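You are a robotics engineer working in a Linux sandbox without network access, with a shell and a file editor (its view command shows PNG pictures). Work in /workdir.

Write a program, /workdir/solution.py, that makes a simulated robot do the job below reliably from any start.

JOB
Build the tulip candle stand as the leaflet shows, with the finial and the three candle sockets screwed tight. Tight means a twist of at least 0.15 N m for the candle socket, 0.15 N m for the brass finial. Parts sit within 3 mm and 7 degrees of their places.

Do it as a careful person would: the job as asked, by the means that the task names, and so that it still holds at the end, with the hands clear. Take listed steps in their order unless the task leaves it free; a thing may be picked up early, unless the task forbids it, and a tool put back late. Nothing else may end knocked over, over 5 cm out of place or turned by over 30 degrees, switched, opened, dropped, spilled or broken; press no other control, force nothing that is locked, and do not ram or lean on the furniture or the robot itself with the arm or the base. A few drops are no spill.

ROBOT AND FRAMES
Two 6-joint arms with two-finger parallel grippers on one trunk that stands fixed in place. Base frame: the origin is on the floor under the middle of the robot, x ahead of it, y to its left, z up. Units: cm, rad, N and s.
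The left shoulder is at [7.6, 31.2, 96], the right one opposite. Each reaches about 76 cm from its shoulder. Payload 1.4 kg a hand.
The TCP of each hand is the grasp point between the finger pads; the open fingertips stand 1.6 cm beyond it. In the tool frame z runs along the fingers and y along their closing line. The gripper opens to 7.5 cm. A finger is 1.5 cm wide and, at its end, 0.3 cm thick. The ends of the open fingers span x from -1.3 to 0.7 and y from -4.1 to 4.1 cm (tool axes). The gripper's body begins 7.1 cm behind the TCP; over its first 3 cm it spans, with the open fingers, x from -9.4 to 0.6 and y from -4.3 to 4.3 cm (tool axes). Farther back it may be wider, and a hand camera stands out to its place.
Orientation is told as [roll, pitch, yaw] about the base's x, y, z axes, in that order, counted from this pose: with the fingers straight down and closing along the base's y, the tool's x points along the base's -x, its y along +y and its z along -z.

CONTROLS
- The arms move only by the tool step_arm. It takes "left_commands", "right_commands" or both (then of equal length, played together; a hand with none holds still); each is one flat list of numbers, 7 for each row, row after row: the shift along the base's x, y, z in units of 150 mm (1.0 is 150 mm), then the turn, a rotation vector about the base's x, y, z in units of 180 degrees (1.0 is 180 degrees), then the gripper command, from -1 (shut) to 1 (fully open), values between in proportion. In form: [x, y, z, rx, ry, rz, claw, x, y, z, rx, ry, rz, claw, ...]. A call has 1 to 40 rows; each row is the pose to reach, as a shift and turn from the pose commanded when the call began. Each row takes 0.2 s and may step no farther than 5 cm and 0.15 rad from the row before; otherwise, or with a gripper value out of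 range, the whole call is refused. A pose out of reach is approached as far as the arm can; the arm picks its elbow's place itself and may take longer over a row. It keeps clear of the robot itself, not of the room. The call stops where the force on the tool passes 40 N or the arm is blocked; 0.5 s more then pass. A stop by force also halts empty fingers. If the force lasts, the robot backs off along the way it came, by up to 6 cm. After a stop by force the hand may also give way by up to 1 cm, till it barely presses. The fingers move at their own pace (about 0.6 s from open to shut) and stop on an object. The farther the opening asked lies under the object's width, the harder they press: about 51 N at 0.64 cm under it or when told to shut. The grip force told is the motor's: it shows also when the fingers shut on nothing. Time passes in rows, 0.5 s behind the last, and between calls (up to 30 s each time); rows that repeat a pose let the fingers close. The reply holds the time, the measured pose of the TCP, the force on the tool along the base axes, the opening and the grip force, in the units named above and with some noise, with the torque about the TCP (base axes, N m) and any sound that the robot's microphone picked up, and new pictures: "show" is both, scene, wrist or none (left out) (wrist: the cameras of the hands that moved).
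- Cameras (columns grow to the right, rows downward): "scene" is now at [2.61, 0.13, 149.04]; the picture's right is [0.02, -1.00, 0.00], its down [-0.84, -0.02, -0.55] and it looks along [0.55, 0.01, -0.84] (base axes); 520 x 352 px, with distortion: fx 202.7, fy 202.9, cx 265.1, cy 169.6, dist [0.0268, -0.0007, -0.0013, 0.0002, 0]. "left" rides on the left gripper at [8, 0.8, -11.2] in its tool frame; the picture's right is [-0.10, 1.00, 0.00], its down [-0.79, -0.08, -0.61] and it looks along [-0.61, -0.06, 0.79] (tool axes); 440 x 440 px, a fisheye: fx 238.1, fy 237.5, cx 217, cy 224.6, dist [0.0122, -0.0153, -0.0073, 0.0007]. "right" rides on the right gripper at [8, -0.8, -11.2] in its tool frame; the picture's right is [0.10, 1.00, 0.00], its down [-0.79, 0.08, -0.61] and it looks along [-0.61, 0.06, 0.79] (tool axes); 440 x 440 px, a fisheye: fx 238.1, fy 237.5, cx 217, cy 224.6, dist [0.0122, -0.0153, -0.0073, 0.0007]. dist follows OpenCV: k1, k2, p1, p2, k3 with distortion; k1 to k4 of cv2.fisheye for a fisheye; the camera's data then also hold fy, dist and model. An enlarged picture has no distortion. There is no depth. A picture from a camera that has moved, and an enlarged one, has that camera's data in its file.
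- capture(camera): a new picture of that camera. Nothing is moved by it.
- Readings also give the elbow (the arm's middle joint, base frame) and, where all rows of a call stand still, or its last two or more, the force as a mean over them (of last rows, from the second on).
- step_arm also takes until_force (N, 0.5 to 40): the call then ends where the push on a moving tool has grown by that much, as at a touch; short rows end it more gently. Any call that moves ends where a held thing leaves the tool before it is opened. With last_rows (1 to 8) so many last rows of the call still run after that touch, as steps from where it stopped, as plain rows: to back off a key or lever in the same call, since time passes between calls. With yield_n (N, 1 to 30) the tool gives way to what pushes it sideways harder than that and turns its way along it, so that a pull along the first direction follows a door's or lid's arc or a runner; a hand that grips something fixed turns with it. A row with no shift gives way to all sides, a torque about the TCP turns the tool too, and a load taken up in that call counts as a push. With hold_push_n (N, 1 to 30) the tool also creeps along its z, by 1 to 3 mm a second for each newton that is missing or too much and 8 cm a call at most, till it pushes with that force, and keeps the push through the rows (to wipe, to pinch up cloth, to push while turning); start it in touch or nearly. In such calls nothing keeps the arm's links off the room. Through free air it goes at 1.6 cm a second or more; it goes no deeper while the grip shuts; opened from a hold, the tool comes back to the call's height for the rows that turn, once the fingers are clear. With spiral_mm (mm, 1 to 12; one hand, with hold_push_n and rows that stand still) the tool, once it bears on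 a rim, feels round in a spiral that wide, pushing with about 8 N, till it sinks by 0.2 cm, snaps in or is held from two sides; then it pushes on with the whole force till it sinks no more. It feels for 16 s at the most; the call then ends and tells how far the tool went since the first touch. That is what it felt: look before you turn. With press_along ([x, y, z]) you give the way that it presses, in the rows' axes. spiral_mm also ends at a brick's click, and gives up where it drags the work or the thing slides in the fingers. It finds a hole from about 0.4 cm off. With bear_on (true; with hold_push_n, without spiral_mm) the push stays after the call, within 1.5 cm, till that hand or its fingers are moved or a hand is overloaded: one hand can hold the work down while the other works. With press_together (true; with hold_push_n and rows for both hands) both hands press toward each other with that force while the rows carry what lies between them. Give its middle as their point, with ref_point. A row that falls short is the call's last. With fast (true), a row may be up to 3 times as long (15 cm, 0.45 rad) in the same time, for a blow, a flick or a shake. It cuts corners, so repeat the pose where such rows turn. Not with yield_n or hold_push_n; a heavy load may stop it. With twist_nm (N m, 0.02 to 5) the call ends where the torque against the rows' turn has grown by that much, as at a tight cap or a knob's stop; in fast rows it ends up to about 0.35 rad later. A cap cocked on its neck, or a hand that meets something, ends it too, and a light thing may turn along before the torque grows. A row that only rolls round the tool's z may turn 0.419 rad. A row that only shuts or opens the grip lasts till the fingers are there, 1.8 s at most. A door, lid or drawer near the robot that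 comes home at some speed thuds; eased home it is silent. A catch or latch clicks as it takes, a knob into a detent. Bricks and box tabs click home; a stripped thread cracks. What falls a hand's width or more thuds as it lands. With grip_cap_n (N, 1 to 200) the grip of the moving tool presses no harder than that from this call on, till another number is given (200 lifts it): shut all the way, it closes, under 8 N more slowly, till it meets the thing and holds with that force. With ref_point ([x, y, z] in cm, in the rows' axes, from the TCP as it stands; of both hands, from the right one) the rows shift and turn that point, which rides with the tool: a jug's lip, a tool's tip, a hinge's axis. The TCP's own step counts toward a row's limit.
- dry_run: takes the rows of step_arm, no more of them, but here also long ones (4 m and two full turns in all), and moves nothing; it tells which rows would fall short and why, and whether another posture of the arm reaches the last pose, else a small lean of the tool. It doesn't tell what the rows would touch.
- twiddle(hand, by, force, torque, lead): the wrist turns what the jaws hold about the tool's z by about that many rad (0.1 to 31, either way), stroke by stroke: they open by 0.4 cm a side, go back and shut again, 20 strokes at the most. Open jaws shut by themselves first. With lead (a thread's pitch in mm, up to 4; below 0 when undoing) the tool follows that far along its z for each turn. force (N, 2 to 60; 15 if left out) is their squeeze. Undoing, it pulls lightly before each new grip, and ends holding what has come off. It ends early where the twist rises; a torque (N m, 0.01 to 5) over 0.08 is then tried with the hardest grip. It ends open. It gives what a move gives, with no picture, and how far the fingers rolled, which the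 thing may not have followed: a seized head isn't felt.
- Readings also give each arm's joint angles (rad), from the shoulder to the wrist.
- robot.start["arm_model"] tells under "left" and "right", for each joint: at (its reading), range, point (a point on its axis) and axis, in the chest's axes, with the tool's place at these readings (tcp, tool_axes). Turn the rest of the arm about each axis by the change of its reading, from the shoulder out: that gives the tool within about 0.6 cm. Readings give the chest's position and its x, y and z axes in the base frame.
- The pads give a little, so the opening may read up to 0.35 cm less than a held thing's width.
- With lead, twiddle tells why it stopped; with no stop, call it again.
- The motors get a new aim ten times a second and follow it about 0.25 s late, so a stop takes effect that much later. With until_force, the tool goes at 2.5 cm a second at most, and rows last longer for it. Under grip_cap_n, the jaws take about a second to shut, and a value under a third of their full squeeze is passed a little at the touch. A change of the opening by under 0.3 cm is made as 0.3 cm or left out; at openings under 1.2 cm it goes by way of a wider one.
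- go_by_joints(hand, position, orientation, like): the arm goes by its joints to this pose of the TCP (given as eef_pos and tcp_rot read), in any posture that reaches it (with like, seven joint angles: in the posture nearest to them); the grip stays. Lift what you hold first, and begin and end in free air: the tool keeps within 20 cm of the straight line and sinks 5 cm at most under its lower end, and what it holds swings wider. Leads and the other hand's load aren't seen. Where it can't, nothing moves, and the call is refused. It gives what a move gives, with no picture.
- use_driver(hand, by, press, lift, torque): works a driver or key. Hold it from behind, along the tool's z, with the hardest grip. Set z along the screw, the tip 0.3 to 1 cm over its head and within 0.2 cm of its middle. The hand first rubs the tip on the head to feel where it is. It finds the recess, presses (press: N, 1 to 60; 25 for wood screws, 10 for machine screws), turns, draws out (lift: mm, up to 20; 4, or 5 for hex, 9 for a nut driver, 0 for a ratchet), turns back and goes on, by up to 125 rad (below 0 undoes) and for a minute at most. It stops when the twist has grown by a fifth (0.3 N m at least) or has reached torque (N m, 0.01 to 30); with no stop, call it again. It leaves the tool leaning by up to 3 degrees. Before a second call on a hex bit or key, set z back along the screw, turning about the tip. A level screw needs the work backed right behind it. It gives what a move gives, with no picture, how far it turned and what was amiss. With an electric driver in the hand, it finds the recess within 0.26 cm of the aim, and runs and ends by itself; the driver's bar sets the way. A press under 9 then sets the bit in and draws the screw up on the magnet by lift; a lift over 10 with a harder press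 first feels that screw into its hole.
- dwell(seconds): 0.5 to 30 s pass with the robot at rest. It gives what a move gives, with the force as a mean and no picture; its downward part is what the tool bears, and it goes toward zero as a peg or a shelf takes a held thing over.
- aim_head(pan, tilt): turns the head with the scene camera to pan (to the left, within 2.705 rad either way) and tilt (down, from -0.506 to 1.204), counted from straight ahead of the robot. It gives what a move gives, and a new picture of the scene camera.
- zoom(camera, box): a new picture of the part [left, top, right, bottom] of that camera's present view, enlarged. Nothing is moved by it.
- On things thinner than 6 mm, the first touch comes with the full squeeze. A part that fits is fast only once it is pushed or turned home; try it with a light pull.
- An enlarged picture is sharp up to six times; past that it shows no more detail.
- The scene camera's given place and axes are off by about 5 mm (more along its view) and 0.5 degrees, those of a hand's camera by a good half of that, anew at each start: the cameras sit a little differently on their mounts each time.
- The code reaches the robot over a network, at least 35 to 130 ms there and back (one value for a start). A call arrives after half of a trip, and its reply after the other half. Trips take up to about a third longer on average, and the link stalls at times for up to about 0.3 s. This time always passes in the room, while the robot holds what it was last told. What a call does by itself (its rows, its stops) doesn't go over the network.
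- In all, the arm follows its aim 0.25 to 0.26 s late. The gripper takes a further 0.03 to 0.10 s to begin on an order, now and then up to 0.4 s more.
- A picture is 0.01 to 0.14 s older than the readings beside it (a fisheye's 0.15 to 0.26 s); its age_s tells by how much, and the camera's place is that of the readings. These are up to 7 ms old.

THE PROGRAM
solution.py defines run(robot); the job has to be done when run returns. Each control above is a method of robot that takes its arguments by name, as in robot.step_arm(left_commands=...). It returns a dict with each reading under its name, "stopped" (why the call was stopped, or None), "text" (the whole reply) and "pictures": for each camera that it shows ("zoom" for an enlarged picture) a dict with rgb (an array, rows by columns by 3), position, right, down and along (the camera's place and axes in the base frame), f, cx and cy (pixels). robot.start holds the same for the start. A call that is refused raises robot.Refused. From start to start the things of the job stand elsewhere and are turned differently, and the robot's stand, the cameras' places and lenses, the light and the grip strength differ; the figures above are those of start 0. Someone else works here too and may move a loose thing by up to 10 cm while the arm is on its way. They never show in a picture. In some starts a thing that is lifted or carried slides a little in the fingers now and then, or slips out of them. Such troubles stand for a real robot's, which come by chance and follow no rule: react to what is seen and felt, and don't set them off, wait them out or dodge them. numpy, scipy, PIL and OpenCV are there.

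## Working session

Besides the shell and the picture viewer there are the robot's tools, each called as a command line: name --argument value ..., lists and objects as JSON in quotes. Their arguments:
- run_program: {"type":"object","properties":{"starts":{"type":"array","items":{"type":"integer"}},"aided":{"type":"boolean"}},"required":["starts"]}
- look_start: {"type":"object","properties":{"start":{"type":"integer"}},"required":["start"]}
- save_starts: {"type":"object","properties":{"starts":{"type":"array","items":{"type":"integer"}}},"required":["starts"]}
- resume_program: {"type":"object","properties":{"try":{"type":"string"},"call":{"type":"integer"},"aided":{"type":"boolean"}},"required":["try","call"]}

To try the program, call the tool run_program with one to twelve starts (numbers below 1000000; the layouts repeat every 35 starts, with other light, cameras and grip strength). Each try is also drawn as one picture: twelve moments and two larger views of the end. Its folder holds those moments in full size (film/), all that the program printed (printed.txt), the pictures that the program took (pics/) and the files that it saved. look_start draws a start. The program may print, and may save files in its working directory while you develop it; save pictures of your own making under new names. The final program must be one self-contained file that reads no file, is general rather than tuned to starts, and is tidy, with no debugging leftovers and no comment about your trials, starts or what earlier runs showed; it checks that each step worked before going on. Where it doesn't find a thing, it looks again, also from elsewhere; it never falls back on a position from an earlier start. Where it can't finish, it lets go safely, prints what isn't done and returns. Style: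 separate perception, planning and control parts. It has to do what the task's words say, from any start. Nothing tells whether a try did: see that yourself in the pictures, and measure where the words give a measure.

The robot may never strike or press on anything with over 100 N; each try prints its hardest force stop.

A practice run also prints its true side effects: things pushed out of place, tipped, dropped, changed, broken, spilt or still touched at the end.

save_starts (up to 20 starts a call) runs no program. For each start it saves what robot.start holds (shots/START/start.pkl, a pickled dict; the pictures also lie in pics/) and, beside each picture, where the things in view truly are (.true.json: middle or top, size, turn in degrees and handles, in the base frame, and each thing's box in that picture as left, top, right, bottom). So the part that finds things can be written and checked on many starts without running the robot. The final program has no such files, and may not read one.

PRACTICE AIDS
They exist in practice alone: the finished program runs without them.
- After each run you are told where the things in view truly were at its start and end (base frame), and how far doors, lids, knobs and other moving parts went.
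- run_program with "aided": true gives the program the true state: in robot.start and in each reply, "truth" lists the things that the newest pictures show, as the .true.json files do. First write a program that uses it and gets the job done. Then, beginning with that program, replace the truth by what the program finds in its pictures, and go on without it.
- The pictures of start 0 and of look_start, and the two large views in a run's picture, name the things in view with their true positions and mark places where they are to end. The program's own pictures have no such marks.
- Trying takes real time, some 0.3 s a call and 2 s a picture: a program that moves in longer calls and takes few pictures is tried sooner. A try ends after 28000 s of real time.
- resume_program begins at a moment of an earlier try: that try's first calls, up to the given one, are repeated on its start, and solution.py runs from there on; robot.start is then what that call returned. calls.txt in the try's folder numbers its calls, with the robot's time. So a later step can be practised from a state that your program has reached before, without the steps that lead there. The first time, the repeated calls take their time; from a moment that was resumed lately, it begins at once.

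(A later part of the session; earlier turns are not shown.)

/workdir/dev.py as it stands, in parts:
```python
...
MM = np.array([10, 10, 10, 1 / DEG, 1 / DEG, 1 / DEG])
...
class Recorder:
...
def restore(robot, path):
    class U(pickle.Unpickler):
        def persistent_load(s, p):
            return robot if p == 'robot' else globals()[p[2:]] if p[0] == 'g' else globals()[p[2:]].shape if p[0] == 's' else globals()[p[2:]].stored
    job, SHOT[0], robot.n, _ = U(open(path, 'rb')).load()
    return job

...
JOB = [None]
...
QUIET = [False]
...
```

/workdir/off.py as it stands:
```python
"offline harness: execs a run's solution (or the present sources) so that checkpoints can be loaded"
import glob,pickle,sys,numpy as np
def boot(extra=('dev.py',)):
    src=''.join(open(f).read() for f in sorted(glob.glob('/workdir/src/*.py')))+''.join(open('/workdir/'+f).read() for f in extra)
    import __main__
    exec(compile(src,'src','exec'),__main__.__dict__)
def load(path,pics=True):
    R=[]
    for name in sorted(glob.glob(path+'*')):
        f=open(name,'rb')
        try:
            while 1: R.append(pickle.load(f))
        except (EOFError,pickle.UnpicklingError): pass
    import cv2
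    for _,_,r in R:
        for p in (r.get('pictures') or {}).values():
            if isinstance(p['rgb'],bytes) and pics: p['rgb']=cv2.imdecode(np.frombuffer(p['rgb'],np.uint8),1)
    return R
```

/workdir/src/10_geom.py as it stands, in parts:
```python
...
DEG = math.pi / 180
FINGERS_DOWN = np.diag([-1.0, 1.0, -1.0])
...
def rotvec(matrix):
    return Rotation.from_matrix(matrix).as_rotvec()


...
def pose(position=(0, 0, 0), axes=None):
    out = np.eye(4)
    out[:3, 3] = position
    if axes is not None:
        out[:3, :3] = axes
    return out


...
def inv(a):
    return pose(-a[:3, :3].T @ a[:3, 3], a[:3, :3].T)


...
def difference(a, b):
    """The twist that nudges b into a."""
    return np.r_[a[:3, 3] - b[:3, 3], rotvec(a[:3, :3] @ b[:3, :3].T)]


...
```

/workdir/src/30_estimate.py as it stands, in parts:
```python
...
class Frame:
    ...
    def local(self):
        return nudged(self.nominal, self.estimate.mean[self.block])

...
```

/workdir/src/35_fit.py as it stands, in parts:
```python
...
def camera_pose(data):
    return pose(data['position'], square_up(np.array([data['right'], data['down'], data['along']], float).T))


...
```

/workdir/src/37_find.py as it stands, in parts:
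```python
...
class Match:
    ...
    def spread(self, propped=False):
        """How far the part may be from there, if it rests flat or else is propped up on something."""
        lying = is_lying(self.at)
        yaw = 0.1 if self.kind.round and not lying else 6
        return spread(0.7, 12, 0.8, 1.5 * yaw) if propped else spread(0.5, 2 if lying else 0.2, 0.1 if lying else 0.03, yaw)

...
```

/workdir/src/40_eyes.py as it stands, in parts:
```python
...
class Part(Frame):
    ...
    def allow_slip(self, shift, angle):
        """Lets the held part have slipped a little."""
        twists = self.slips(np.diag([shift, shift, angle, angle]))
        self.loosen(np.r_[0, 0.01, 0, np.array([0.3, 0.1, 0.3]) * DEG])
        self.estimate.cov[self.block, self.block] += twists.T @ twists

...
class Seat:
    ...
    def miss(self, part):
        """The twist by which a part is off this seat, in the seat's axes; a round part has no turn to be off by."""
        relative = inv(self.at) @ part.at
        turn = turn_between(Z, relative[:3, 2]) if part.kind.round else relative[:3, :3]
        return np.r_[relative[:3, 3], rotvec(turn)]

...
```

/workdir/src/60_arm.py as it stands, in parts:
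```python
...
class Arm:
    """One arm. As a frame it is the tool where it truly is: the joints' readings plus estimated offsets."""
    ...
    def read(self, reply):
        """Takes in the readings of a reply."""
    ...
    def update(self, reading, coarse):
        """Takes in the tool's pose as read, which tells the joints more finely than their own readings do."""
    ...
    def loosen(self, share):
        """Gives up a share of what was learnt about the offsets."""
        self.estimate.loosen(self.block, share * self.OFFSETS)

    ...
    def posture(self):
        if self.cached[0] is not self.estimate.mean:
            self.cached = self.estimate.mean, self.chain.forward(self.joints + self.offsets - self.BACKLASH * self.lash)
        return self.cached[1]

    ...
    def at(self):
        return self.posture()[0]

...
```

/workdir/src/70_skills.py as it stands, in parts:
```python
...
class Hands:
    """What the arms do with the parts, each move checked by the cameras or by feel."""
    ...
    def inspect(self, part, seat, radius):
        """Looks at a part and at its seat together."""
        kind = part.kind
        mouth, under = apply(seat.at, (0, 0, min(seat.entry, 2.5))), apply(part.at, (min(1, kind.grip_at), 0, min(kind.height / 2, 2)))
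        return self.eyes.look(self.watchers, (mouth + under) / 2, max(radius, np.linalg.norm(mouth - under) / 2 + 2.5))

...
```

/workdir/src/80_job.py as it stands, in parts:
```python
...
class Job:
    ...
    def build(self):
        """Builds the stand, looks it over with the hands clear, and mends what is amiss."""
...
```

```bash
cd /workdir; cat > x11.py <<'E'
# replay hook: log joint readings per call and total offsets per look
import pickle
HIST=[]
_upd=Arm.update
def upd(s,reading,coarse):
    _upd(s,reading,coarse); HIST.append(('read',s.side,s.joints.copy(),s.lash.copy(),getattr(s,'force',None)))
Arm.update=upd
_ins=Hands.inspect
def ins(s,part,seat,radius):
    arm=s.watchers[0]; arm.estimate.loosen(arm.block,np.array([0.003,0.001,0.001,0.002,0.002,0.002]))
    fit=_ins(s,part,seat,radius)
    HIST.append(('look',arm.side,arm.joints.copy(),arm.offsets-arm.BACKLASH*arm.lash,seat.miss(part)*MM,s.eyes.foot.at.copy(),arm.posture()[1].copy()))
    pickle.dump(HIST,open('/workdir/v/hist_%s.pkl'%sys.argv[1],'wb')); return fit
Hands.inspect=ins
report=lambda fit,t0=None: fit
E
cat > a26.py <<'E'
"perception-only replay of a stretch of looks: run ck"
import sys,os,off,pickle,numpy as np
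RUN,ck=sys.argv[1:3]
off.boot(('dev.py',))
R=off.load('/workdir/runs/%s/rec.pkl'%RUN,False)
print([ (i,r[0]) for i,r in enumerate(R)][:3])
E
sed -i 's/^report=lambda.*/QUIET[0]=True/' x11.py; time python replay.py 023_start87 branch3 40 x11.py 2>&1 | grep -v "move\|align" | tail -30 | cut -c1-150
```

```text
== checkpoint branch3 at call 159
STEP branch3 clock 0 [34.4 -1.8 84.4]
    choose_fetch left at [48.5 38.7 74.6] tilt 30 az 70
    clasp w 1.68 sq 200
    inspect miss [ 3.9  0.7 56.2 -0.3 -1.7  0.3] sd [0.2 0.1 0.2]
    inspect miss [-2.3  0.3 24.9 -0.1  0.1 -0. ] sd [0.2 0.1 0.1]
Traceback (most recent call last):
  File "/workdir/replay.py", line 29, in <module>
    try: job.build()
         ~~~~~~~~~^^
  File "src", line 2637, in build
  File "src", line 2631, in assemble
  File "src", line 2801, in insist
  File "src", line 2488, in insist
  File "src", line 2608, in mount
  File "src", line 2284, in feed
  File "src", line 2281, in <lambda>
  File "src", line 2763, in outer
  File "src", line 2794, in <lambda>
AttributeError: 'NoneType' object has no attribute 'seats'
real	0m8.346s
user	0m12.318s
sys	0m0.376s
```

```bash
cd /workdir; cat > a26.py <<'E'
"perception-only walk through the looks of a branch insertion: run ck"
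import sys,os,off,pickle,numpy as np
RUN,ck=sys.argv[1:3]
off.boot(('dev.py',)); QUIET[0]=True
R=off.load('/workdir/runs/%s/rec.pkl'%RUN,False)
os.makedirs('/workdir/v/rp',exist_ok=True); os.chdir('/workdir/v/rp')
class Done(BaseException): pass
dec=lambda r: dict(r,pictures={c:dict(p,rgb=cv2.imdecode(np.frombuffer(p['rgb'],np.uint8),1)) for c,p in r['pictures'].items()})
class Tape:
    Refused=type('Refused',(Exception,),{})
    def __init__(s): s.start=R[0][2]
    def __getattr__(s,name):
        def call(**kw):
            k=s.i+1
            if name=='step_arm' and R[k][0]!='step_arm': return dict(s.lastmove,stopped=None)
            while R[k][0]!=name or R[k][1].get('camera')!=kw.get('camera'):
                for a in job.arms: a.read(R[k][2])
                k+=1
            s.i=k; r=R[k][2]
            if name=='step_arm': s.lastmove=r
            return dec(r) if r.get('pictures') else r
        return call
tape=Tape(); robot=Recorder(tape); job=restore(robot,'/workdir/runs/%s/ck_%s.pkl'%(RUN,ck)); tape.i=robot.n; JOB[0]=job
S={}
def stop(s,arm,seat,*a,**k): S.update(arm=arm,seat=seat); raise Done()
Hands.align=stop
try: job.build()
except Done: pass
arm,seat=S['arm'],S['seat']; part=arm.held; H=[]; eyes=job.eyes
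def note(fit): H.append(('look',arm.joints.copy(),arm.offsets-arm.BACKLASH*arm.lash,seat.miss(part)*MM,eyes.foot.at.copy(),arm.posture()[1].copy(),part.local.copy()))
note(None)
while True:
    k=tape.i+1; n,kw,r=R[k]
    if n=='step_arm':
        if arm.side+'_commands' not in kw or kw[arm.side+'_commands'][-1]>-0.99 or len(kw[arm.side+'_commands'])>7*14: break
        for a in job.arms: a.read(r)
        tape.i=k; H.append(('read',arm.joints.copy(),arm.lash.copy(),arm.force.copy(),seat.miss(part)*MM,kw[arm.side+'_commands']))
    else:
        arm.estimate.loosen(arm.block,np.array([0.003,0.001,0.001,0.002,0.002,0.002])); part.allow_slip(0.05,3*DEG); eyes.foot.loosen(spread(0.03,0,0,0.3))
        note(job.hands.inspect(part,seat,4.5))
pickle.dump(H,open('/workdir/v/hist_%s_%s.pkl'%(RUN,ck),'wb'))
E
cat > a27.py <<'E'
import pickle,sys,numpy as np
np.set_printoptions(precision=1,suppress=True,linewidth=200)
H=pickle.load(open(sys.argv[1],'rb')); j0=H[0][1]; o0=H[0][2]; f0=H[0][4]; print('joints',np.round(j0,2))
for h in H[:int(sys.argv[2])]:
    if h[0]=='read': print('   read',1e3*(h[1]-j0),'lash1 %.1f'%h[2][0],'F',h[3],'miss',h[4][:3])
    else: print('LOOK off',1e3*(h[2]-o0),'miss',h[3],'foot',10*(h[4][:3,3]-f0[:3,3]))
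E
(python a26.py 023_start87 branch3 >/dev/null & python a26.py 023_start86 branch3 > /dev/null; wait); python a27.py v/hist_023_start87_branch3.pkl 90
```

```text
joints [ 0.7  0.2  1.8  0.8  1.1 -1. ]
LOOK off [0. 0. 0. 0. 0. 0.] miss [-2.3  0.3 24.9 -0.1  0.1  0. ] foot [0. 0. 0.]
   read [-10.1  -4.5  14.9  -6.5  -1.8  -6.7] lash1 -1.0 F [ 1.  -0.2  0.3] miss [ 0.8  0.7 22.2]
   read [ -7.7  -0.1  17.1 -16.1  -0.2  -5.1] lash1 -0.3 F [ 2.6 -0.9  0.8] miss [-0.3 -0.4 21. ]
   read [-10.   -4.2  15.7 -10.3  -1.7  -7.2] lash1 -0.9 F [ 4.4 -2.3 -1.2] miss [ 0.2  0.1 22.2]
   read [-11.   -0.5  30.9 -32.4  -2.7 -10.9] lash1 -0.9 F [-0.2 -0.6  2. ] miss [-0.1 -0.4 18.2]
   read [-11.5  -0.5  27.9 -18.2  -2.6 -13.7] lash1 -0.9 F [-1.8  1.  -0.7] miss [ 1.9  1.5 18. ]
   read [-12.4  -0.6  33.3 -34.   -5.1  -8.8] lash1 -0.9 F [-0.6 -0.8  1.5] miss [ 0.2 -0.2 17.8]
LOOK off [ 0.1 -0.8  0.  -0.  -0.6 -1.2] miss [-1.2 -1.1 18.8 -0.2  0.6  0.1] foot [-0.2 -0.2 -0.1]
   read [-14.   -5.1   3.4   2.9  -4.   -8.8] lash1 -1.0 F [ 0.   0.  -2.8] miss [ 0.1 -1.3 25.9]
   read [-7.1 -1.6  1.2  5.6  3.3 -6.6] lash1 1.0 F [-0.4  0.9 -1.7] miss [ 0.6 -1.3 24.8]
LOOK off [-5.4 -0.5  0.4 -0.4 -0.9 -2. ] miss [-0.  -2.5 25.6 -0.2  0.1  0.3] foot [-0.2 -0.3 -0.1]
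   read [-4.4  2.1  2.2  7.8 -0.2 -7.9] lash1 0.0 F [-1.8  0.9 -1.8] miss [ 1.3 -0.3 23.4]
   read [-3.7  3.6  3.8  6.1 -4.3 -6.9] lash1 0.0 F [-2.3  2.2 -0.5] miss [ 0.7  0.7 22.7]
   read [-4.2  9.1 -2.2  8.7 -5.4 -8.2] lash1 0.0 F [-1.5  1.4 -0.4] miss [ 0.2  0.3 22.2]
   read [ -0.7   7.6  24.2 -37.7   1.1  -2.1] lash1 1.0 F [2.  0.2 1.6] miss [-1.8 -2.9 17.7]
LOOK off [-5.6 -0.8  0.6 -0.1 -1.4 -2.2] miss [-5.1 -1.3 20.1  0.2  2.5 -0.6] foot [-0.4 -0.4 -0.1]
   read [ 1.4  3.9 -5.2 -0.3  5.9 -2.5] lash1 -0.3 F [-1.1  1.8 -2.4] miss [-3.2 -1.2 26.8]
   read [ 17.2   8.5 -20.8  20.4  34.5  12. ] lash1 1.0 F [-1.3  1.2 -1.9] miss [-1.7 -0.9 26.3]
LOOK off [-5.3 -0.7  0.7 -0.6 -1.7 -2.6] miss [-4.3  0.4 26.9 -0.1  0.7 -0.6] foot [-0.3 -0.4 -0.1]
   read [ 20.2   8.4 -20.5  21.   50.4  26.1] lash1 0.7 F [-0.5  2.1 -0.8] miss [-0.3 -1.5 24.5]
   read [ 22.6  15.1 -21.3  26.9  48.7  29. ] lash1 1.0 F [-0.3  0.5  0.2] miss [ 0.4  0.7 22.2]
   read [ 22.9  16.7 -23.2  29.3  47.4  27.6] lash1 1.0 F [-1.6  1.4 -1.2] miss [ 0.3  1.1 22. ]
   read [ 22.6  18.5 -22.3  31.3  53.   26.3] lash1 1.0 F [-3.3  0.9 -1.5] miss [ 1.8  0.9 20.5]
   read [ 23.5  18.6 -23.2  31.8  53.3  27.1] lash1 1.0 F [-0.8  1.4 -1.6] miss [ 1.5  1.  20.7]
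   read [ 22.8  18.5 -26.7  31.5  47.1  26.4] lash1 1.0 F [-0.7  0.4 -0.6] miss [ 0.2  0.7 22.1]
   read [ 13.4  18.3   8.2 -18.5  35.3  22.9] lash1 -1.0 F [-0.5 -1.2  2. ] miss [-1.6 -0.3 16.1]
LOOK off [-0.2 -0.7  0.6 -0.2 -1.3 -2.6] miss [-5.1  0.9 20.2  0.8  3.6 -0.3] foot [-0.2 -0.3 -0.1]
   read [  9.7  10.5 -16.2  12.5  35.5  15.6] lash1 -1.0 F [ 0.3 -0.5 -3. ] miss [-3.4  0.  27.6]
   read [ 39.8  23.3 -44.8  43.7  93.7  41. ] lash1 1.0 F [-1.3  0.9 -1. ] miss [-1.5 -0.6 25.3]
LOOK off [-5.2 -0.7  1.3 -1.1 -1.3 -2.4] miss [-2.7 -1.2 25.6 -0.6  0.5 -0.2] foot [-0.3 -0.3 -0.1]
   read [ 41.1  40.4 -58.7  65.3  97.2  46.3] lash1 -0.3 F [-1.1  1.6 -0.8] miss [ 1.3  1.2 20.7]
   read [ 42.1  40.6 -61.2  65.5 102.5  55.1] lash1 -0.3 F [-2.1  2.2 -1.8] miss [ 1.4  0.1 21. ]
   read [ 43.6  40.7 -63.3  67.7 102.4  54.6] lash1 -0.0 F [-0.7  0.7 -1.4] miss [ 1.1  0.3 21.5]
   read [ 43.2  42.2 -64.9  68.8  95.5  48.6] lash1 -0.0 F [-2.1  1.  -0.9] miss [ 0.2  1.1 21.7]
   read [ 44.3  40.7 -71.8  66.4 100.8  48.5] lash1 0.0 F [-1.4  1.8 -1.7] miss [-1.7 -1.4 24.3]
   read [ 44.1  41.  -72.2  66.5 100.7  48.4] lash1 0.0 F [-0.2  0.5 -1.1] miss [-1.7 -1.5 24.3]
   read [ 36.5  42.  -33.3  19.4  93.1  47.9] lash1 -1.0 F [-0.6 -0.3  1.5] miss [-1.1 -2.1 15.7]
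LOOK off [-0.8 -2.   2.1 -1.1 -1.  -1.5] miss [-5.  -1.2 20.   0.6  3.4  0.4] foot [-0.4 -0.3 -0.1]
   read [ 34.5  36.9 -57.4  49.6  89.8  44. ] lash1 -1.0 F [-0.8 -0.1 -2.2] miss [-3.9 -0.6 26.5]
   read [  65.3   60.8 -103.6  100.9  147.1   54. ] lash1 1.0 F [-0.4  1.9 -1.5] miss [-2.  -0.2 24.6]
LOOK off [-5.2 -1.9  2.9 -2.6 -1.1 -1.4] miss [-2.9 -1.8 24.7 -0.2 -0.1  0.4] foot [-0.4 -0.5 -0.1]
   read [  64.3   63.  -105.4  114.5  146.8   51.7] lash1 -1.0 F [-0.9  0.1 -1.2] miss [ 1.   1.  22.9]
   read [  65.2   64.9 -107.9  116.5  149.5   52. ] lash1 -1.0 F [-1.9  1.5 -1.9] miss [ 1.1  0.8 22.6]
   read [  64.3   69.3 -115.3  115.7  149.5   53.3] lash1 -1.0 F [-1.5  1.1 -2.8] miss [-0.3 -1.1 23.3]
   read [  65.2   69.7 -116.5  117.6  151.    50. ] lash1 -1.0 F [-0.8  0.8 -1. ] miss [-0.2 -0.9 23.3]
   read [  65.2   69.7 -116.5  117.6  151.    50. ] lash1 -1.0 F [-1.6  1.5 -0.5] miss [-0.2 -0.9 23.3]
   read [  64.4   68.9 -115.2  116.2  149.2   49.6] lash1 -1.0 F [-0.1  0.2  0.1] miss [-0.3 -0.9 23.4]
   read [ 60.4  57.9 -76.2  68.3 138.5  48.5] lash1 -1.0 F [ 2.3 -1.2  0.6] miss [-1.4 -1.4 19. ]
   read [ 60.2  50.7 -79.4  82.  138.9  49.1] lash1 -1.0 F [-0.2 -0.2 -1.8] miss [ 0.1 -0.2 21.8]
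   read [ 58.   53.5 -64.1  58.5 134.8  46.2] lash1 -1.0 F [ 0.3 -0.2  2.5] miss [-0.7 -1.  18.2]
LOOK off [-0.6 -2.2  2.6 -2.7 -1.1 -1.7] miss [-3.7 -0.2 19.8 -0.1  1.2  0. ] foot [-0.4 -0.5 -0.1]
   read [  55.6   55.1 -102.7   97.7  133.4   44.3] lash1 -1.0 F [-0.7  0.3 -1.8] miss [-3.5 -1.1 27.6]
   read [  62.6   61.3 -107.5  106.9  142.6   44.4] lash1 1.0 F [-1.2  1.5 -1.7] miss [-2.  -0.6 26. ]
LOOK off [-5.5 -2.1  2.4 -2.2 -1.6 -1.6] miss [-3.2 -1.7 26.4  0.1  0.6  0.1] foot [-0.4 -0.5 -0.1]
   read [  65.5   72.7 -108.   116.3  157.7   45.2] lash1 0.2 F [-1.4  0.7 -1.2] miss [ 2.8 -1.  20.3]
   read [  65.4   71.9 -108.3  117.5  150.4   42.4] lash1 0.2 F [-1.7  1.5 -0.3] miss [ 2.1  0.1 21. ]
   read [  67.4   73.2 -114.9  119.6  146.3   41.6] lash1 0.7 F [-1.4  2.  -1.4] miss [ 0.3  0.2 22.4]
   read [ 67.8  62.5 -82.1  83.  156.9  52.5] lash1 0.7 F [ 2.7 -0.3  0.9] miss [ 1.7 -1.3 17.9]
LOOK off [-5.1 -0.7  2.8 -2.4 -1.4 -2.2] miss [-0.9 -0.5 18.5 -0.   0.4  0.3] foot [-0.4 -0.5 -0.1]
   read [  68.4   58.8 -114.2  115.7  157.6   52.9] lash1 -0.8 F [ 0.8 -0.3 -1.6] miss [-0.9 -1.1 27. ]
   read [  77.5   67.3 -117.9  119.6  163.1   53.1] lash1 1.0 F [-1.1  1.4 -0.6] miss [-1.1  0.  24.8]
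LOOK off [-5.6 -1.3  2.2 -2.4 -1.8 -2.2] miss [-3.4  0.5 25.6 -0.1  0.  -0.2] foot [-0.2 -0.5 -0.1]
   read [  75.4   67.3 -118.   119.9  164.    51.1] lash1 -1.0 F [0.5 0.1 0.4] miss [-1.5  0.7 24.7]
   read [  77.    76.  -116.2  119.2  174.2   64.5] lash1 -0.7 F [ 0.2 -0.8  0. ] miss [ 0.7 -0.  20.7]
   read [  73.7   72.2 -115.1  122.8  171.2   63.1] lash1 -1.0 F [ 3.3 -2.3 -0.5] miss [ 1.8  0.2 21.4]
   read [  73.8   69.6 -115.2  115.8  166.3   60.4] lash1 -1.0 F [ 1.2 -0.1 -0.6] miss [-0.3 -0.4 22.9]
   read [ 71.7  69.9 -92.9  85.  162.8  56.2] lash1 -1.0 F [-0.1  0.9  0.9] miss [-1.1 -1.2 18.2]
   read [ 67.4  62.  -84.8  90.  158.   50. ] lash1 -1.0 F [ 1.6 -1.3 -0.4] miss [ 1.5  0.3 18.8]
   read [ 66.4  65.  -83.2  81.7 155.4  47.5] lash1 -1.0 F [-0.7  0.5  2.6] miss [ 0.3 -0.5 18.2]
LOOK off [-1.3 -1.9  1.7 -2.  -1.1 -3.1] miss [-2.8  0.1 19.7 -0.1  1.3 -0.2] foot [-0.2 -0.5 -0. ]
   read [  66.6   61.3 -113.6  113.6  156.7   49.1] lash1 -1.0 F [ 0.3 -1.1 -1.7] miss [-2.5 -0.1 27.5]
   read [  73.1   73.8 -116.4  121.6  175.1   57. ] lash1 1.0 F [-1.5  1.3 -1.8] miss [ 1.2 -0.7 22.4]
LOOK off [-5.3 -1.   2.4 -2.7 -1.6 -2.8] miss [ 0.2 -1.5 22.6  0.  -0.   0.2] foot [-0.3 -0.6 -0.1]
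   read [  76.4   76.4 -119.1  126.1  171.3   60. ] lash1 0.6 F [-1.8  0.8 -1.2] miss [ 1.5  0.3 21.8]
   read [  77.6   78.4 -126.   132.9  170.    58.8] lash1 0.7 F [-1.3  2.1 -1. ] miss [ 1.1  0.8 22.7]
   read [  75.8   76.7 -124.1  129.7  164.6   58.1] lash1 0.3 F [-1.4  1.1 -1.5] miss [ 0.3  1.1 23.2]
   read [  75.5   84.8 -137.5  135.1  168.2   57.7] lash1 0.3 F [-0.4  0.4  0.2] miss [-1.  -1.1 23.8]
   read [  75.3   86.  -139.7  141.1  168.6   57. ] lash1 0.3 F [-1.2  1.2 -0.6] miss [-0.1 -0.5 23.6]
   read [  77.7   89.8 -139.7  140.6  170.1   59.3] lash1 1.0 F [-2.   1.9 -1. ] miss [ 0.1 -0.3 22. ]
   read [  80.2   77.5 -104.9   98.   173.6   65.2] lash1 1.0 F [ 2.7 -0.9  1.4] miss [-0.9 -0.8 18.3]
   read [ 74.4  69.8 -95.4  96.5 171.9  61.5] lash1 -1.0 F [ 0.9 -1.2 -1.1] miss [ 0.8  0.4 18.6]
   read [ 74.8  71.8 -90.8  87.3 173.7  62.6] lash1 -1.0 F [-0.3  0.1  1.9] miss [ 0.3 -0.3 17. ]
LOOK off [-0.9 -1.4  1.  -2.5 -2.5 -2.8] miss [-3.1  0.6 19.7  0.1  1.7 -0.1] foot [-0.2 -0.6 -0. ]
   read [  73.8   69.4 -116.2  118.8  173.7   61.5] lash1 -1.0 F [ 0.3  0.7 -2.7] miss [-1.5  0.9 25.4]
   read [  84.9   85.2 -137.7  140.8  195.3   71.7] lash1 1.0 F [-1.5  1.5 -1.1] miss [ 0.1 -0.3 23.7]
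LOOK off [-5.6 -0.9  1.6 -2.6 -2.1 -3.4] miss [-1.  -1.3 23.6  0.1  0.   0.3] foot [-0.2 -0.7 -0.1]
   read [  88.7   88.  -140.8  150.4  197.7   72. ] lash1 1.0 F [-1.6  2.3 -1.1] miss [ 2.2  0.6 22.2]
   read [  89.    89.9 -148.   152.6  196.    71.1] lash1 1.0 F [-1.6  1.1 -1.5] miss [ 0.8 -0.1 23.6]
   read [  89.3   94.3 -151.9  152.1  196.    71.4] lash1 1.0 F [-0.3  1.8 -1.6] miss [-0.1 -0.7 23.3]
   read [  88.3   99.7 -154.3  151.9  191.8   71.8] lash1 1.0 F [-0.4 -0.2 -1.3] miss [-0.6 -0.8 22. ]
```

```bash
cd /workdir; cat > a27.py <<'E'
import pickle,sys,numpy as np
np.set_printoptions(precision=1,suppress=True,linewidth=200)
H=pickle.load(open(sys.argv[1],'rb')); j0=H[0][1]; o0=H[0][2]; f0=H[0][4]; print('joints',np.round(j0,2))
for a,h in zip(H,H[1:int(sys.argv[2])]):
    if h[0]=='look': print('dj',1e3*(h[1]-a[1]),'LOOK off',1e3*(h[2]-o0),'miss',h[3])
E
python a27.py v/hist_023_start87_branch3.pkl 90;python a27.py v/hist_023_start86_branch3.pkl 70; python - <<'E'
import sys; sys.path.insert(0,'/workdir')
import off
R=off.load('/workdir/runs/023_start87/rec.pkl',False)
for i in range(178,190):
    n,kw,r=R[i]; print(i,n,len(kw.get('left_commands',[]))//7,r.get('clock'),r.get('left_eef_pos'),r.get('left_tcp_rot'),[ (p['position'],p.get('age_s')) for p in (r.get('pictures') or {}).values()])
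E
```

```text
joints [ 0.7  0.2  1.8  0.8  1.1 -1. ]
dj [ 5.7  3.4 -7.   1.7  1.5  6.8] LOOK off [ 0.1 -0.8  0.  -0.  -0.6 -1.2] miss [-1.2 -1.1 18.8 -0.2  0.6  0.1]
dj [ 5.6  2.1 -5.3  0.6  1.2  6.6] LOOK off [-5.4 -0.5  0.4 -0.4 -0.9 -2. ] miss [-0.  -2.5 25.6 -0.2  0.1  0.3]
dj [ 5.7  6.1 -8.6  2.1  0.   6.2] LOOK off [-5.6 -0.8  0.6 -0.1 -1.4 -2.2] miss [-5.1 -1.3 20.1  0.2  2.5 -0.6]
dj [ 4.7  3.8 -7.   1.9 -0.8  5.6] LOOK off [-5.3 -0.7  0.7 -0.6 -1.7 -2.6] miss [-4.3  0.4 26.9 -0.1  0.7 -0.6]
dj [ 3.5  4.3 -7.1  1.6 -0.3  3.9] LOOK off [-0.2 -0.7  0.6 -0.2 -1.3 -2.6] miss [-5.1  0.9 20.2  0.8  3.6 -0.3]
dj [  4.9   6.  -10.4   4.5   0.1   5.4] LOOK off [-5.2 -0.7  1.3 -1.1 -1.3 -2.4] miss [-2.7 -1.2 25.6 -0.6  0.5 -0.2]
dj [ 4.8  5.  -8.9  3.3 -0.4  4.7] LOOK off [-0.8 -2.   2.1 -1.1 -1.  -1.5] miss [-5.  -1.2 20.   0.6  3.4  0.4]
dj [ 4.8  4.9 -8.4  2.9 -0.7  4.8] LOOK off [-5.2 -1.9  2.9 -2.6 -1.1 -1.4] miss [-2.9 -1.8 24.7 -0.2 -0.1  0.4]
dj [  5.1   6.3 -11.    5.5   0.4   4.9] LOOK off [-0.6 -2.2  2.6 -2.7 -1.1 -1.7] miss [-3.7 -0.2 19.8 -0.1  1.2  0. ]
dj [ 5.5  5.  -7.6  1.4 -0.1  5.9] LOOK off [-5.5 -2.1  2.4 -2.2 -1.6 -1.6] miss [-3.2 -1.7 26.4  0.1  0.6  0.1]
dj [ 5.2  6.1 -9.1  3.3 -0.4  6.1] LOOK off [-5.1 -0.7  2.8 -2.4 -1.4 -2.2] miss [-0.9 -0.5 18.5 -0.   0.4  0.3]
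dj [ 4.4  5.6 -8.9  3.  -0.6  4.7] LOOK off [-5.6 -1.3  2.2 -2.4 -1.8 -2.2] miss [-3.4  0.5 25.6 -0.1  0.  -0.2]
dj [ 5.2  4.9 -7.6  1.   0.3  7.5] LOOK off [-1.3 -1.9  1.7 -2.  -1.1 -3.1] miss [-2.8  0.1 19.7 -0.1  1.3 -0.2]
dj [ 5.1  5.2 -8.6  2.4  0.4  6.9] LOOK off [-5.3 -1.   2.4 -2.7 -1.6 -2.8] miss [ 0.2 -1.5 22.6  0.  -0.   0.2]
dj [ 4.4  5.1 -8.8  4.  -0.9  4.3] LOOK off [-0.9 -1.4  1.  -2.5 -2.5 -2.8] miss [-3.1  0.6 19.7  0.1  1.7 -0.1]
dj [ 4.8  6.2 -9.8  3.2  0.3  6.6] LOOK off [-5.6 -0.9  1.6 -2.6 -2.1 -3.4] miss [-1.  -1.3 23.6  0.1  0.   0.3]
joints [ 0.6  0.4  1.6  0.9  1.1 -1.2]
dj [  3.    8.4 -13.6   9.1  -0.1   0. ] LOOK off [ 1.1 -2.1 -0.3 -0.5 -0.   0.1] miss [-1.2 -1.4 19.1  0.1  0.1  0.2]
dj [  3.2   8.1 -12.1   5.4   0.4   2.8] LOOK off [-6.  -0.9  1.2 -1.  -0.9 -1.8] miss [ 0.4 -1.9 23.9 -0.2 -0.3  0.2]
dj [  3.3   7.5 -12.7   7.7  -0.1   1.5] LOOK off [-1.7 -3.1  0.9 -0.4 -0.6 -1.6] miss [-0.9 -0.2 18.6  0.3  1.3  0.1]
dj [  2.9   8.5 -13.1   8.4  -1.5  -0.1] LOOK off [-5.8 -2.3  1.2 -2.3 -1.4 -1.5] miss [-1.6 -1.2 23.   0.4 -0.1 -0. ]
dj [  3.    7.3 -11.2   5.   -0.5   3.2] LOOK off [-1.  -3.1  1.1 -1.5 -1.3 -2. ] miss [-0.4  0.5 18.2  0.2  0.8 -0. ]
dj [  2.9  10.5 -16.2  10.3  -0.5  -0.3] LOOK off [-5.4 -2.6  1.3 -2.2 -0.9 -1.6] miss [-2.3 -2.1 29.2 -0.1  0.6 -0.3]
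dj [  3.7   8.7 -13.5   7.9   0.5   2. ] LOOK off [-6.2 -3.   0.9 -1.4 -1.3 -1.8] miss [-0.9 -0.7 18.7  0.4  1.   0.5]
dj [  3.    8.7 -13.9   8.1  -1.1   1. ] LOOK off [-5.7 -1.8  1.3 -2.6 -0.9 -0.2] miss [-1.   0.2 22.6  0.4 -0.1  0. ]
dj [  2.5   8.7 -14.4   9.1  -0.9   1. ] LOOK off [-0.2 -2.4  0.6 -2.3 -1.2  0.3] miss [-3.7 -0.5 20.1  0.3  1.2 -0.3]
dj [  3.4   7.9 -12.3   5.    0.6   4.3] LOOK off [-5.7 -2.3  1.  -2.4 -1.2 -0.8] miss [-0.1 -0.3 23.3  0.5 -0.4 -0.1]
dj [  3.1   9.9 -14.4   7.5   0.4   0.9] LOOK off [-0.  -2.2 -0.1 -1.7  0.1 -0.3] miss [-3.9 -3.5 20.3  0.2  2.   0. ]
dj [  3.4   8.7 -13.8   6.8   1.    3.1] LOOK off [-5.  -0.8  0.3 -2.4 -0.3 -0.7] miss [-4.3 -3.7 24.6 -0.3  0.3 -0.2]
dj [  1.8   8.2 -12.7   7.7  -1.1  -0. ] LOOK off [-2.  -1.5 -0.2 -1.8 -0.4  0.3] miss [-0.9 -0.6 18.6  0.9  1.3  0.8]
dj [  2.5   9.1 -15.4   9.7  -0.7   2.3] LOOK off [-5.7 -0.4 -0.2 -3.2 -0.8  0. ] miss [-2.2  1.6 23.8 -0.  -0.1 -0.5]
178 step_arm 0 364.5 [33.64, 4.85, 94.42] [0.054, -0.477, -1.775] []
179 zoom 0 None None None [(array([ 36.18,  16.66, 100.72]), 0.184)]
180 zoom 0 None None None [(array([ 6.97, -7.77, 96.35]), 0.182)]
181 step_arm 10 370.8 [33.95, 4.53, 91.81] [0.056, -0.499, -1.777] []
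182 step_arm 6 372.6 [33.91, 4.45, 91.1] [0.061, -0.508, -1.78] []
183 zoom 0 None None None [(array([36.5 , 16.47, 97.02]), 0.201)]
184 zoom 0 None None None [(array([ 6.95, -7.78, 96.32]), 0.175)]
185 step_arm 2 376.3 [33.93, 4.64, 90.95] [0.058, -0.508, -1.775] []
186 step_arm 2 377.3 [33.99, 4.51, 90.77] [0.061, -0.508, -1.777] []
187 step_arm 2 378.3 [33.98, 4.6, 90.93] [0.061, -0.509, -1.777] []
188 step_arm 7 380.4 [34.04, 4.59, 90.47] [0.066, -0.511, -1.782] []
189 step_arm 3 381.6 [33.87, 4.75, 90.49] [0.056, -0.506, -1.779] []
```

```bash
cd /workdir; cat > a28.py <<'E'
import sys,off,numpy as np
off.boot(('dev.py',))
def reading(r,side): return pose(r[side+'_eef_pos'],Rotation.from_euler('xyz',r[side+'_tcp_rot']).as_matrix()@FINGERS_DOWN)
for run in sys.argv[1:]:
    R=off.load('runs/%s/rec.pkl'%run,False)
    for side in ('left','right'):
        N=inv(reading(R[0][2],side))@camera_pose(R[0][2]['pictures'][side]); out=[]; last=None
        for i,(n,kw,r) in enumerate(R[1:],1):
            if r.get(side+'_eef_pos'): last=r; moved=side+'_commands' in kw
            if kw.get('camera')==side and last:
                p=list(r['pictures'].values())[0]
                if n=='zoom':
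                    out.append((moved,*(10*((inv(reading(last,side))@camera_pose(p))[:3,3]-N[:3,3])),*(difference(inv(reading(last,side))@camera_pose(p),N)[3:]/DEG)))
        out=np.array(out); m=out[:,0]>0
        print(run,side,'N',N[:3,3],'moved n',m.sum(),np.median(out[m,1:],0),out[m,1:].std(0),'idle',np.median(out[~m,1:],0))
print(R[0][2]['pictures']['left'].keys())
E
python a28.py 023_start87 023_start86 023_start75 023_start81; sed -n '1,161p' src/10_geom.py | grep -n "def camera_pose" -A8
```

```text
023_start87 left N [  8.1    0.68 -11.18] moved n 169 [-1.7  -0.13  0.15  0.04 -0.02 -0.02] [0.87 0.46 0.42 0.07 0.04 0.04] idle [-1.19 -0.43  0.01 -0.01 -0.01 -0.01]
023_start87 right N [  8.06  -0.69 -11.07] moved n 83 [-0.16 -0.09 -0.22 -0.01 -0.07  0.09] [0.64 0.43 0.29 0.05 0.05 0.04] idle [ 0.02 -0.05 -0.45 -0.06 -0.07  0.1 ]
023_start86 left N [  8.03   0.64 -11.17] moved n 125 [-0.89  0.42  0.23  0.14  0.01  0.02] [0.85 0.62 0.39 0.06 0.05 0.04] idle [-0.79  0.28  0.33  0.14  0.02  0.04]
023_start86 right N [  8.07  -0.72 -11.1 ] moved n 92 [-0.1   0.01 -0.13 -0.01 -0.08  0.02] [0.62 0.29 0.32 0.05 0.05 0.04] idle [ 0.07  0.05 -0.32  0.02 -0.08  0.03]
023_start75 left N [  7.93   0.88 -11.19] moved n 78 [ 0.46  0.24  0.18  0.02 -0.06  0.05] [0.8  0.54 0.41 0.04 0.04 0.03] idle [ 0.64  0.34  0.08 -0.01 -0.05  0.05]
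023_start75 right N [  7.94  -0.84 -11.1 ] moved n 79 [ 0.98 -0.24  0.03 -0.02 -0.04 -0.04] [0.5  0.35 0.34 0.05 0.04 0.03] idle [ 1.12 -0.2  -0.17 -0.02 -0.04 -0.04]
023_start81 left N [  7.9    0.88 -11.19] moved n 73 [ 0.9   0.09  0.04  0.02 -0.03  0.01] [0.66 0.42 0.35 0.04 0.04 0.03] idle [ 1.02  0.17 -0.02  0.03 -0.05  0.01]
023_start81 right N [  7.96  -0.86 -11.09] moved n 83 [ 0.68  0.1  -0.15  0.11  0.03  0.03] [0.5  0.39 0.27 0.05 0.04 0.04] idle [ 0.92  0.01 -0.22  0.1   0.02  0.02]
dict_keys(['position', 'right', 'down', 'along', 'f', 'cx', 'cy', 'fy', 'dist', 'model', 'age_s', 'rgb'])
```

```bash
cd /workdir; cat > a28.py <<'E'
import sys,off,numpy as np
off.boot(('dev.py',))
np.set_printoptions(precision=3)
def reading(r,side): return pose(r[side+'_eef_pos'],Rotation.from_euler('xyz',r[side+'_tcp_rot']).as_matrix()@FINGERS_DOWN)
for run in sys.argv[1:]:
    R=off.load('runs/%s/rec.pkl'%run,False)
    for side in ('left','right'):
        out=[(reading(R[0][2],side),camera_pose(R[0][2]['pictures'][side]),0)]; last=None
        for i,(n,kw,r) in enumerate(R[1:],1):
            if r.get(side+'_eef_pos'): last=r; moved=side+'_commands' in kw
            if kw.get('camera')==side and last:
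                out.append((reading(last,side),camera_pose(list(r['pictures'].values())[0]),moved))
        A=np.vstack([np.c_[np.eye(3),t[:3,:3]] for t,c,m in out]); y=np.concatenate([c[:3,3]-t[:3,3] for t,c,m in out])
        x=np.linalg.lstsq(A,y,rcond=None)[0]; res=(y-A@x).reshape(-1,3)*10; m=np.array([o[2] for o in out])>0
        rv=np.array([rotvec((inv(t)@c)[:3,:3]@(inv(out[0][0])@out[0][1])[:3,:3].T) for t,c,_ in out])/DEG
        print(run,side,'base mm',x[:3]*10,'tool',x[3:],'res moved',res[m].std(0),'idle',res[~m].std(0),'start',res[0])
        # rotation: base-side and tool-side small turns
        A=np.vstack([np.c_[t[:3,:3].T,np.eye(3)] for t,c,m in out]); x=np.linalg.lstsq(A,rv.ravel(),rcond=None)[0]; print('     turn',x,(rv.ravel()-A@x).reshape(-1,3).std(0))
print([ (R[i][2]['chest position'],R[i][2]['chest axes'][0]) for i in (0,5,100,101,300) if 'chest position' in R[i][2]])
E
python a28.py 023_start87 023_start86 023_start75 023_start81
```

```text
023_start87 left base mm [-1.031 -1.165  0.264] tool [  8.004   0.786 -11.149] res moved [0.184 0.181 0.247] idle [0.145 0.161 0.199] start [0.046 0.147 0.035]
     turn [ 0.055  0.055  0.067  0.041 -0.077  0.033] [0.04  0.035 0.033]
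023_start87 right base mm [-0.544  0.907 -0.588] tool [  8.01   -0.789 -11.151] res moved [0.174 0.19  0.187] idle [0.144 0.156 0.148] start [ 0.057  0.073 -0.194]
     turn [ 0.047  0.04   0.105  0.069 -0.083  0.146] [0.043 0.034 0.029]
023_start86 left base mm [-0.476 -1.368  0.291] tool [  8.009   0.787 -11.147] res moved [0.162 0.156 0.155] idle [0.163 0.188 0.224] start [ 0.265 -0.118 -0.097]
     turn [ 0.08   0.022 -0.01   0.153 -0.044 -0.005] [0.043 0.036 0.032]
023_start86 right base mm [-0.811  0.576 -0.577] tool [  8.005  -0.782 -11.151] res moved [0.169 0.211 0.163] idle [0.164 0.155 0.17 ] start [0.136 0.059 0.03 ]
     turn [ 0.073  0.011 -0.016  0.041 -0.055 -0.014] [0.039 0.036 0.036]
023_start75 left base mm [0.903 1.15  0.278] tool [  8.011   0.785 -11.147] res moved [0.164 0.172 0.187] idle [0.155 0.139 0.176] start [-0.105 -0.189  0.121]
     turn [-0.005  0.027  0.069  0.031 -0.072  0.115] [0.039 0.036 0.029]
023_start75 right base mm [ 0.569 -0.797 -0.557] tool [  8.009  -0.788 -11.151] res moved [0.164 0.162 0.171] idle [0.168 0.178 0.209] start [0.083 0.222 0.078]
     turn [-0.013  0.029  0.007 -0.014 -0.059 -0.042] [0.045 0.038 0.031]
023_start81 left base mm [0.709 1.014 0.069] tool [  7.999   0.783 -11.167] res moved [0.177 0.162 0.196] idle [0.159 0.158 0.154] start [ 0.261 -0.087  0.128]
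     turn [ 0.011 -0.029 -0.071 -0.002 -0.027 -0.061] [0.043 0.036 0.03 ]
023_start81 right base mm [ 0.548 -0.654 -0.499] tool [  8.006  -0.787 -11.155] res moved [0.186 0.177 0.194] idle [0.188 0.156 0.19 ] start [-0.061 -0.104 -0.129]
     turn [ 0.02  -0.028 -0.042  0.078  0.052 -0.009] [0.042 0.034 0.033]
[([-0.0, 0.0, 96.0], [1.0, -0.0004, 0.0]), ([-0.0, 0.0, 96.0], [1.0, 0.0, 0.0]), ([-0.0, 0.0, 96.0], [1.0, 0.0, 0.0]), ([-0.0, 0.0, 96.0], [1.0, 0.0, 0.0])]
```

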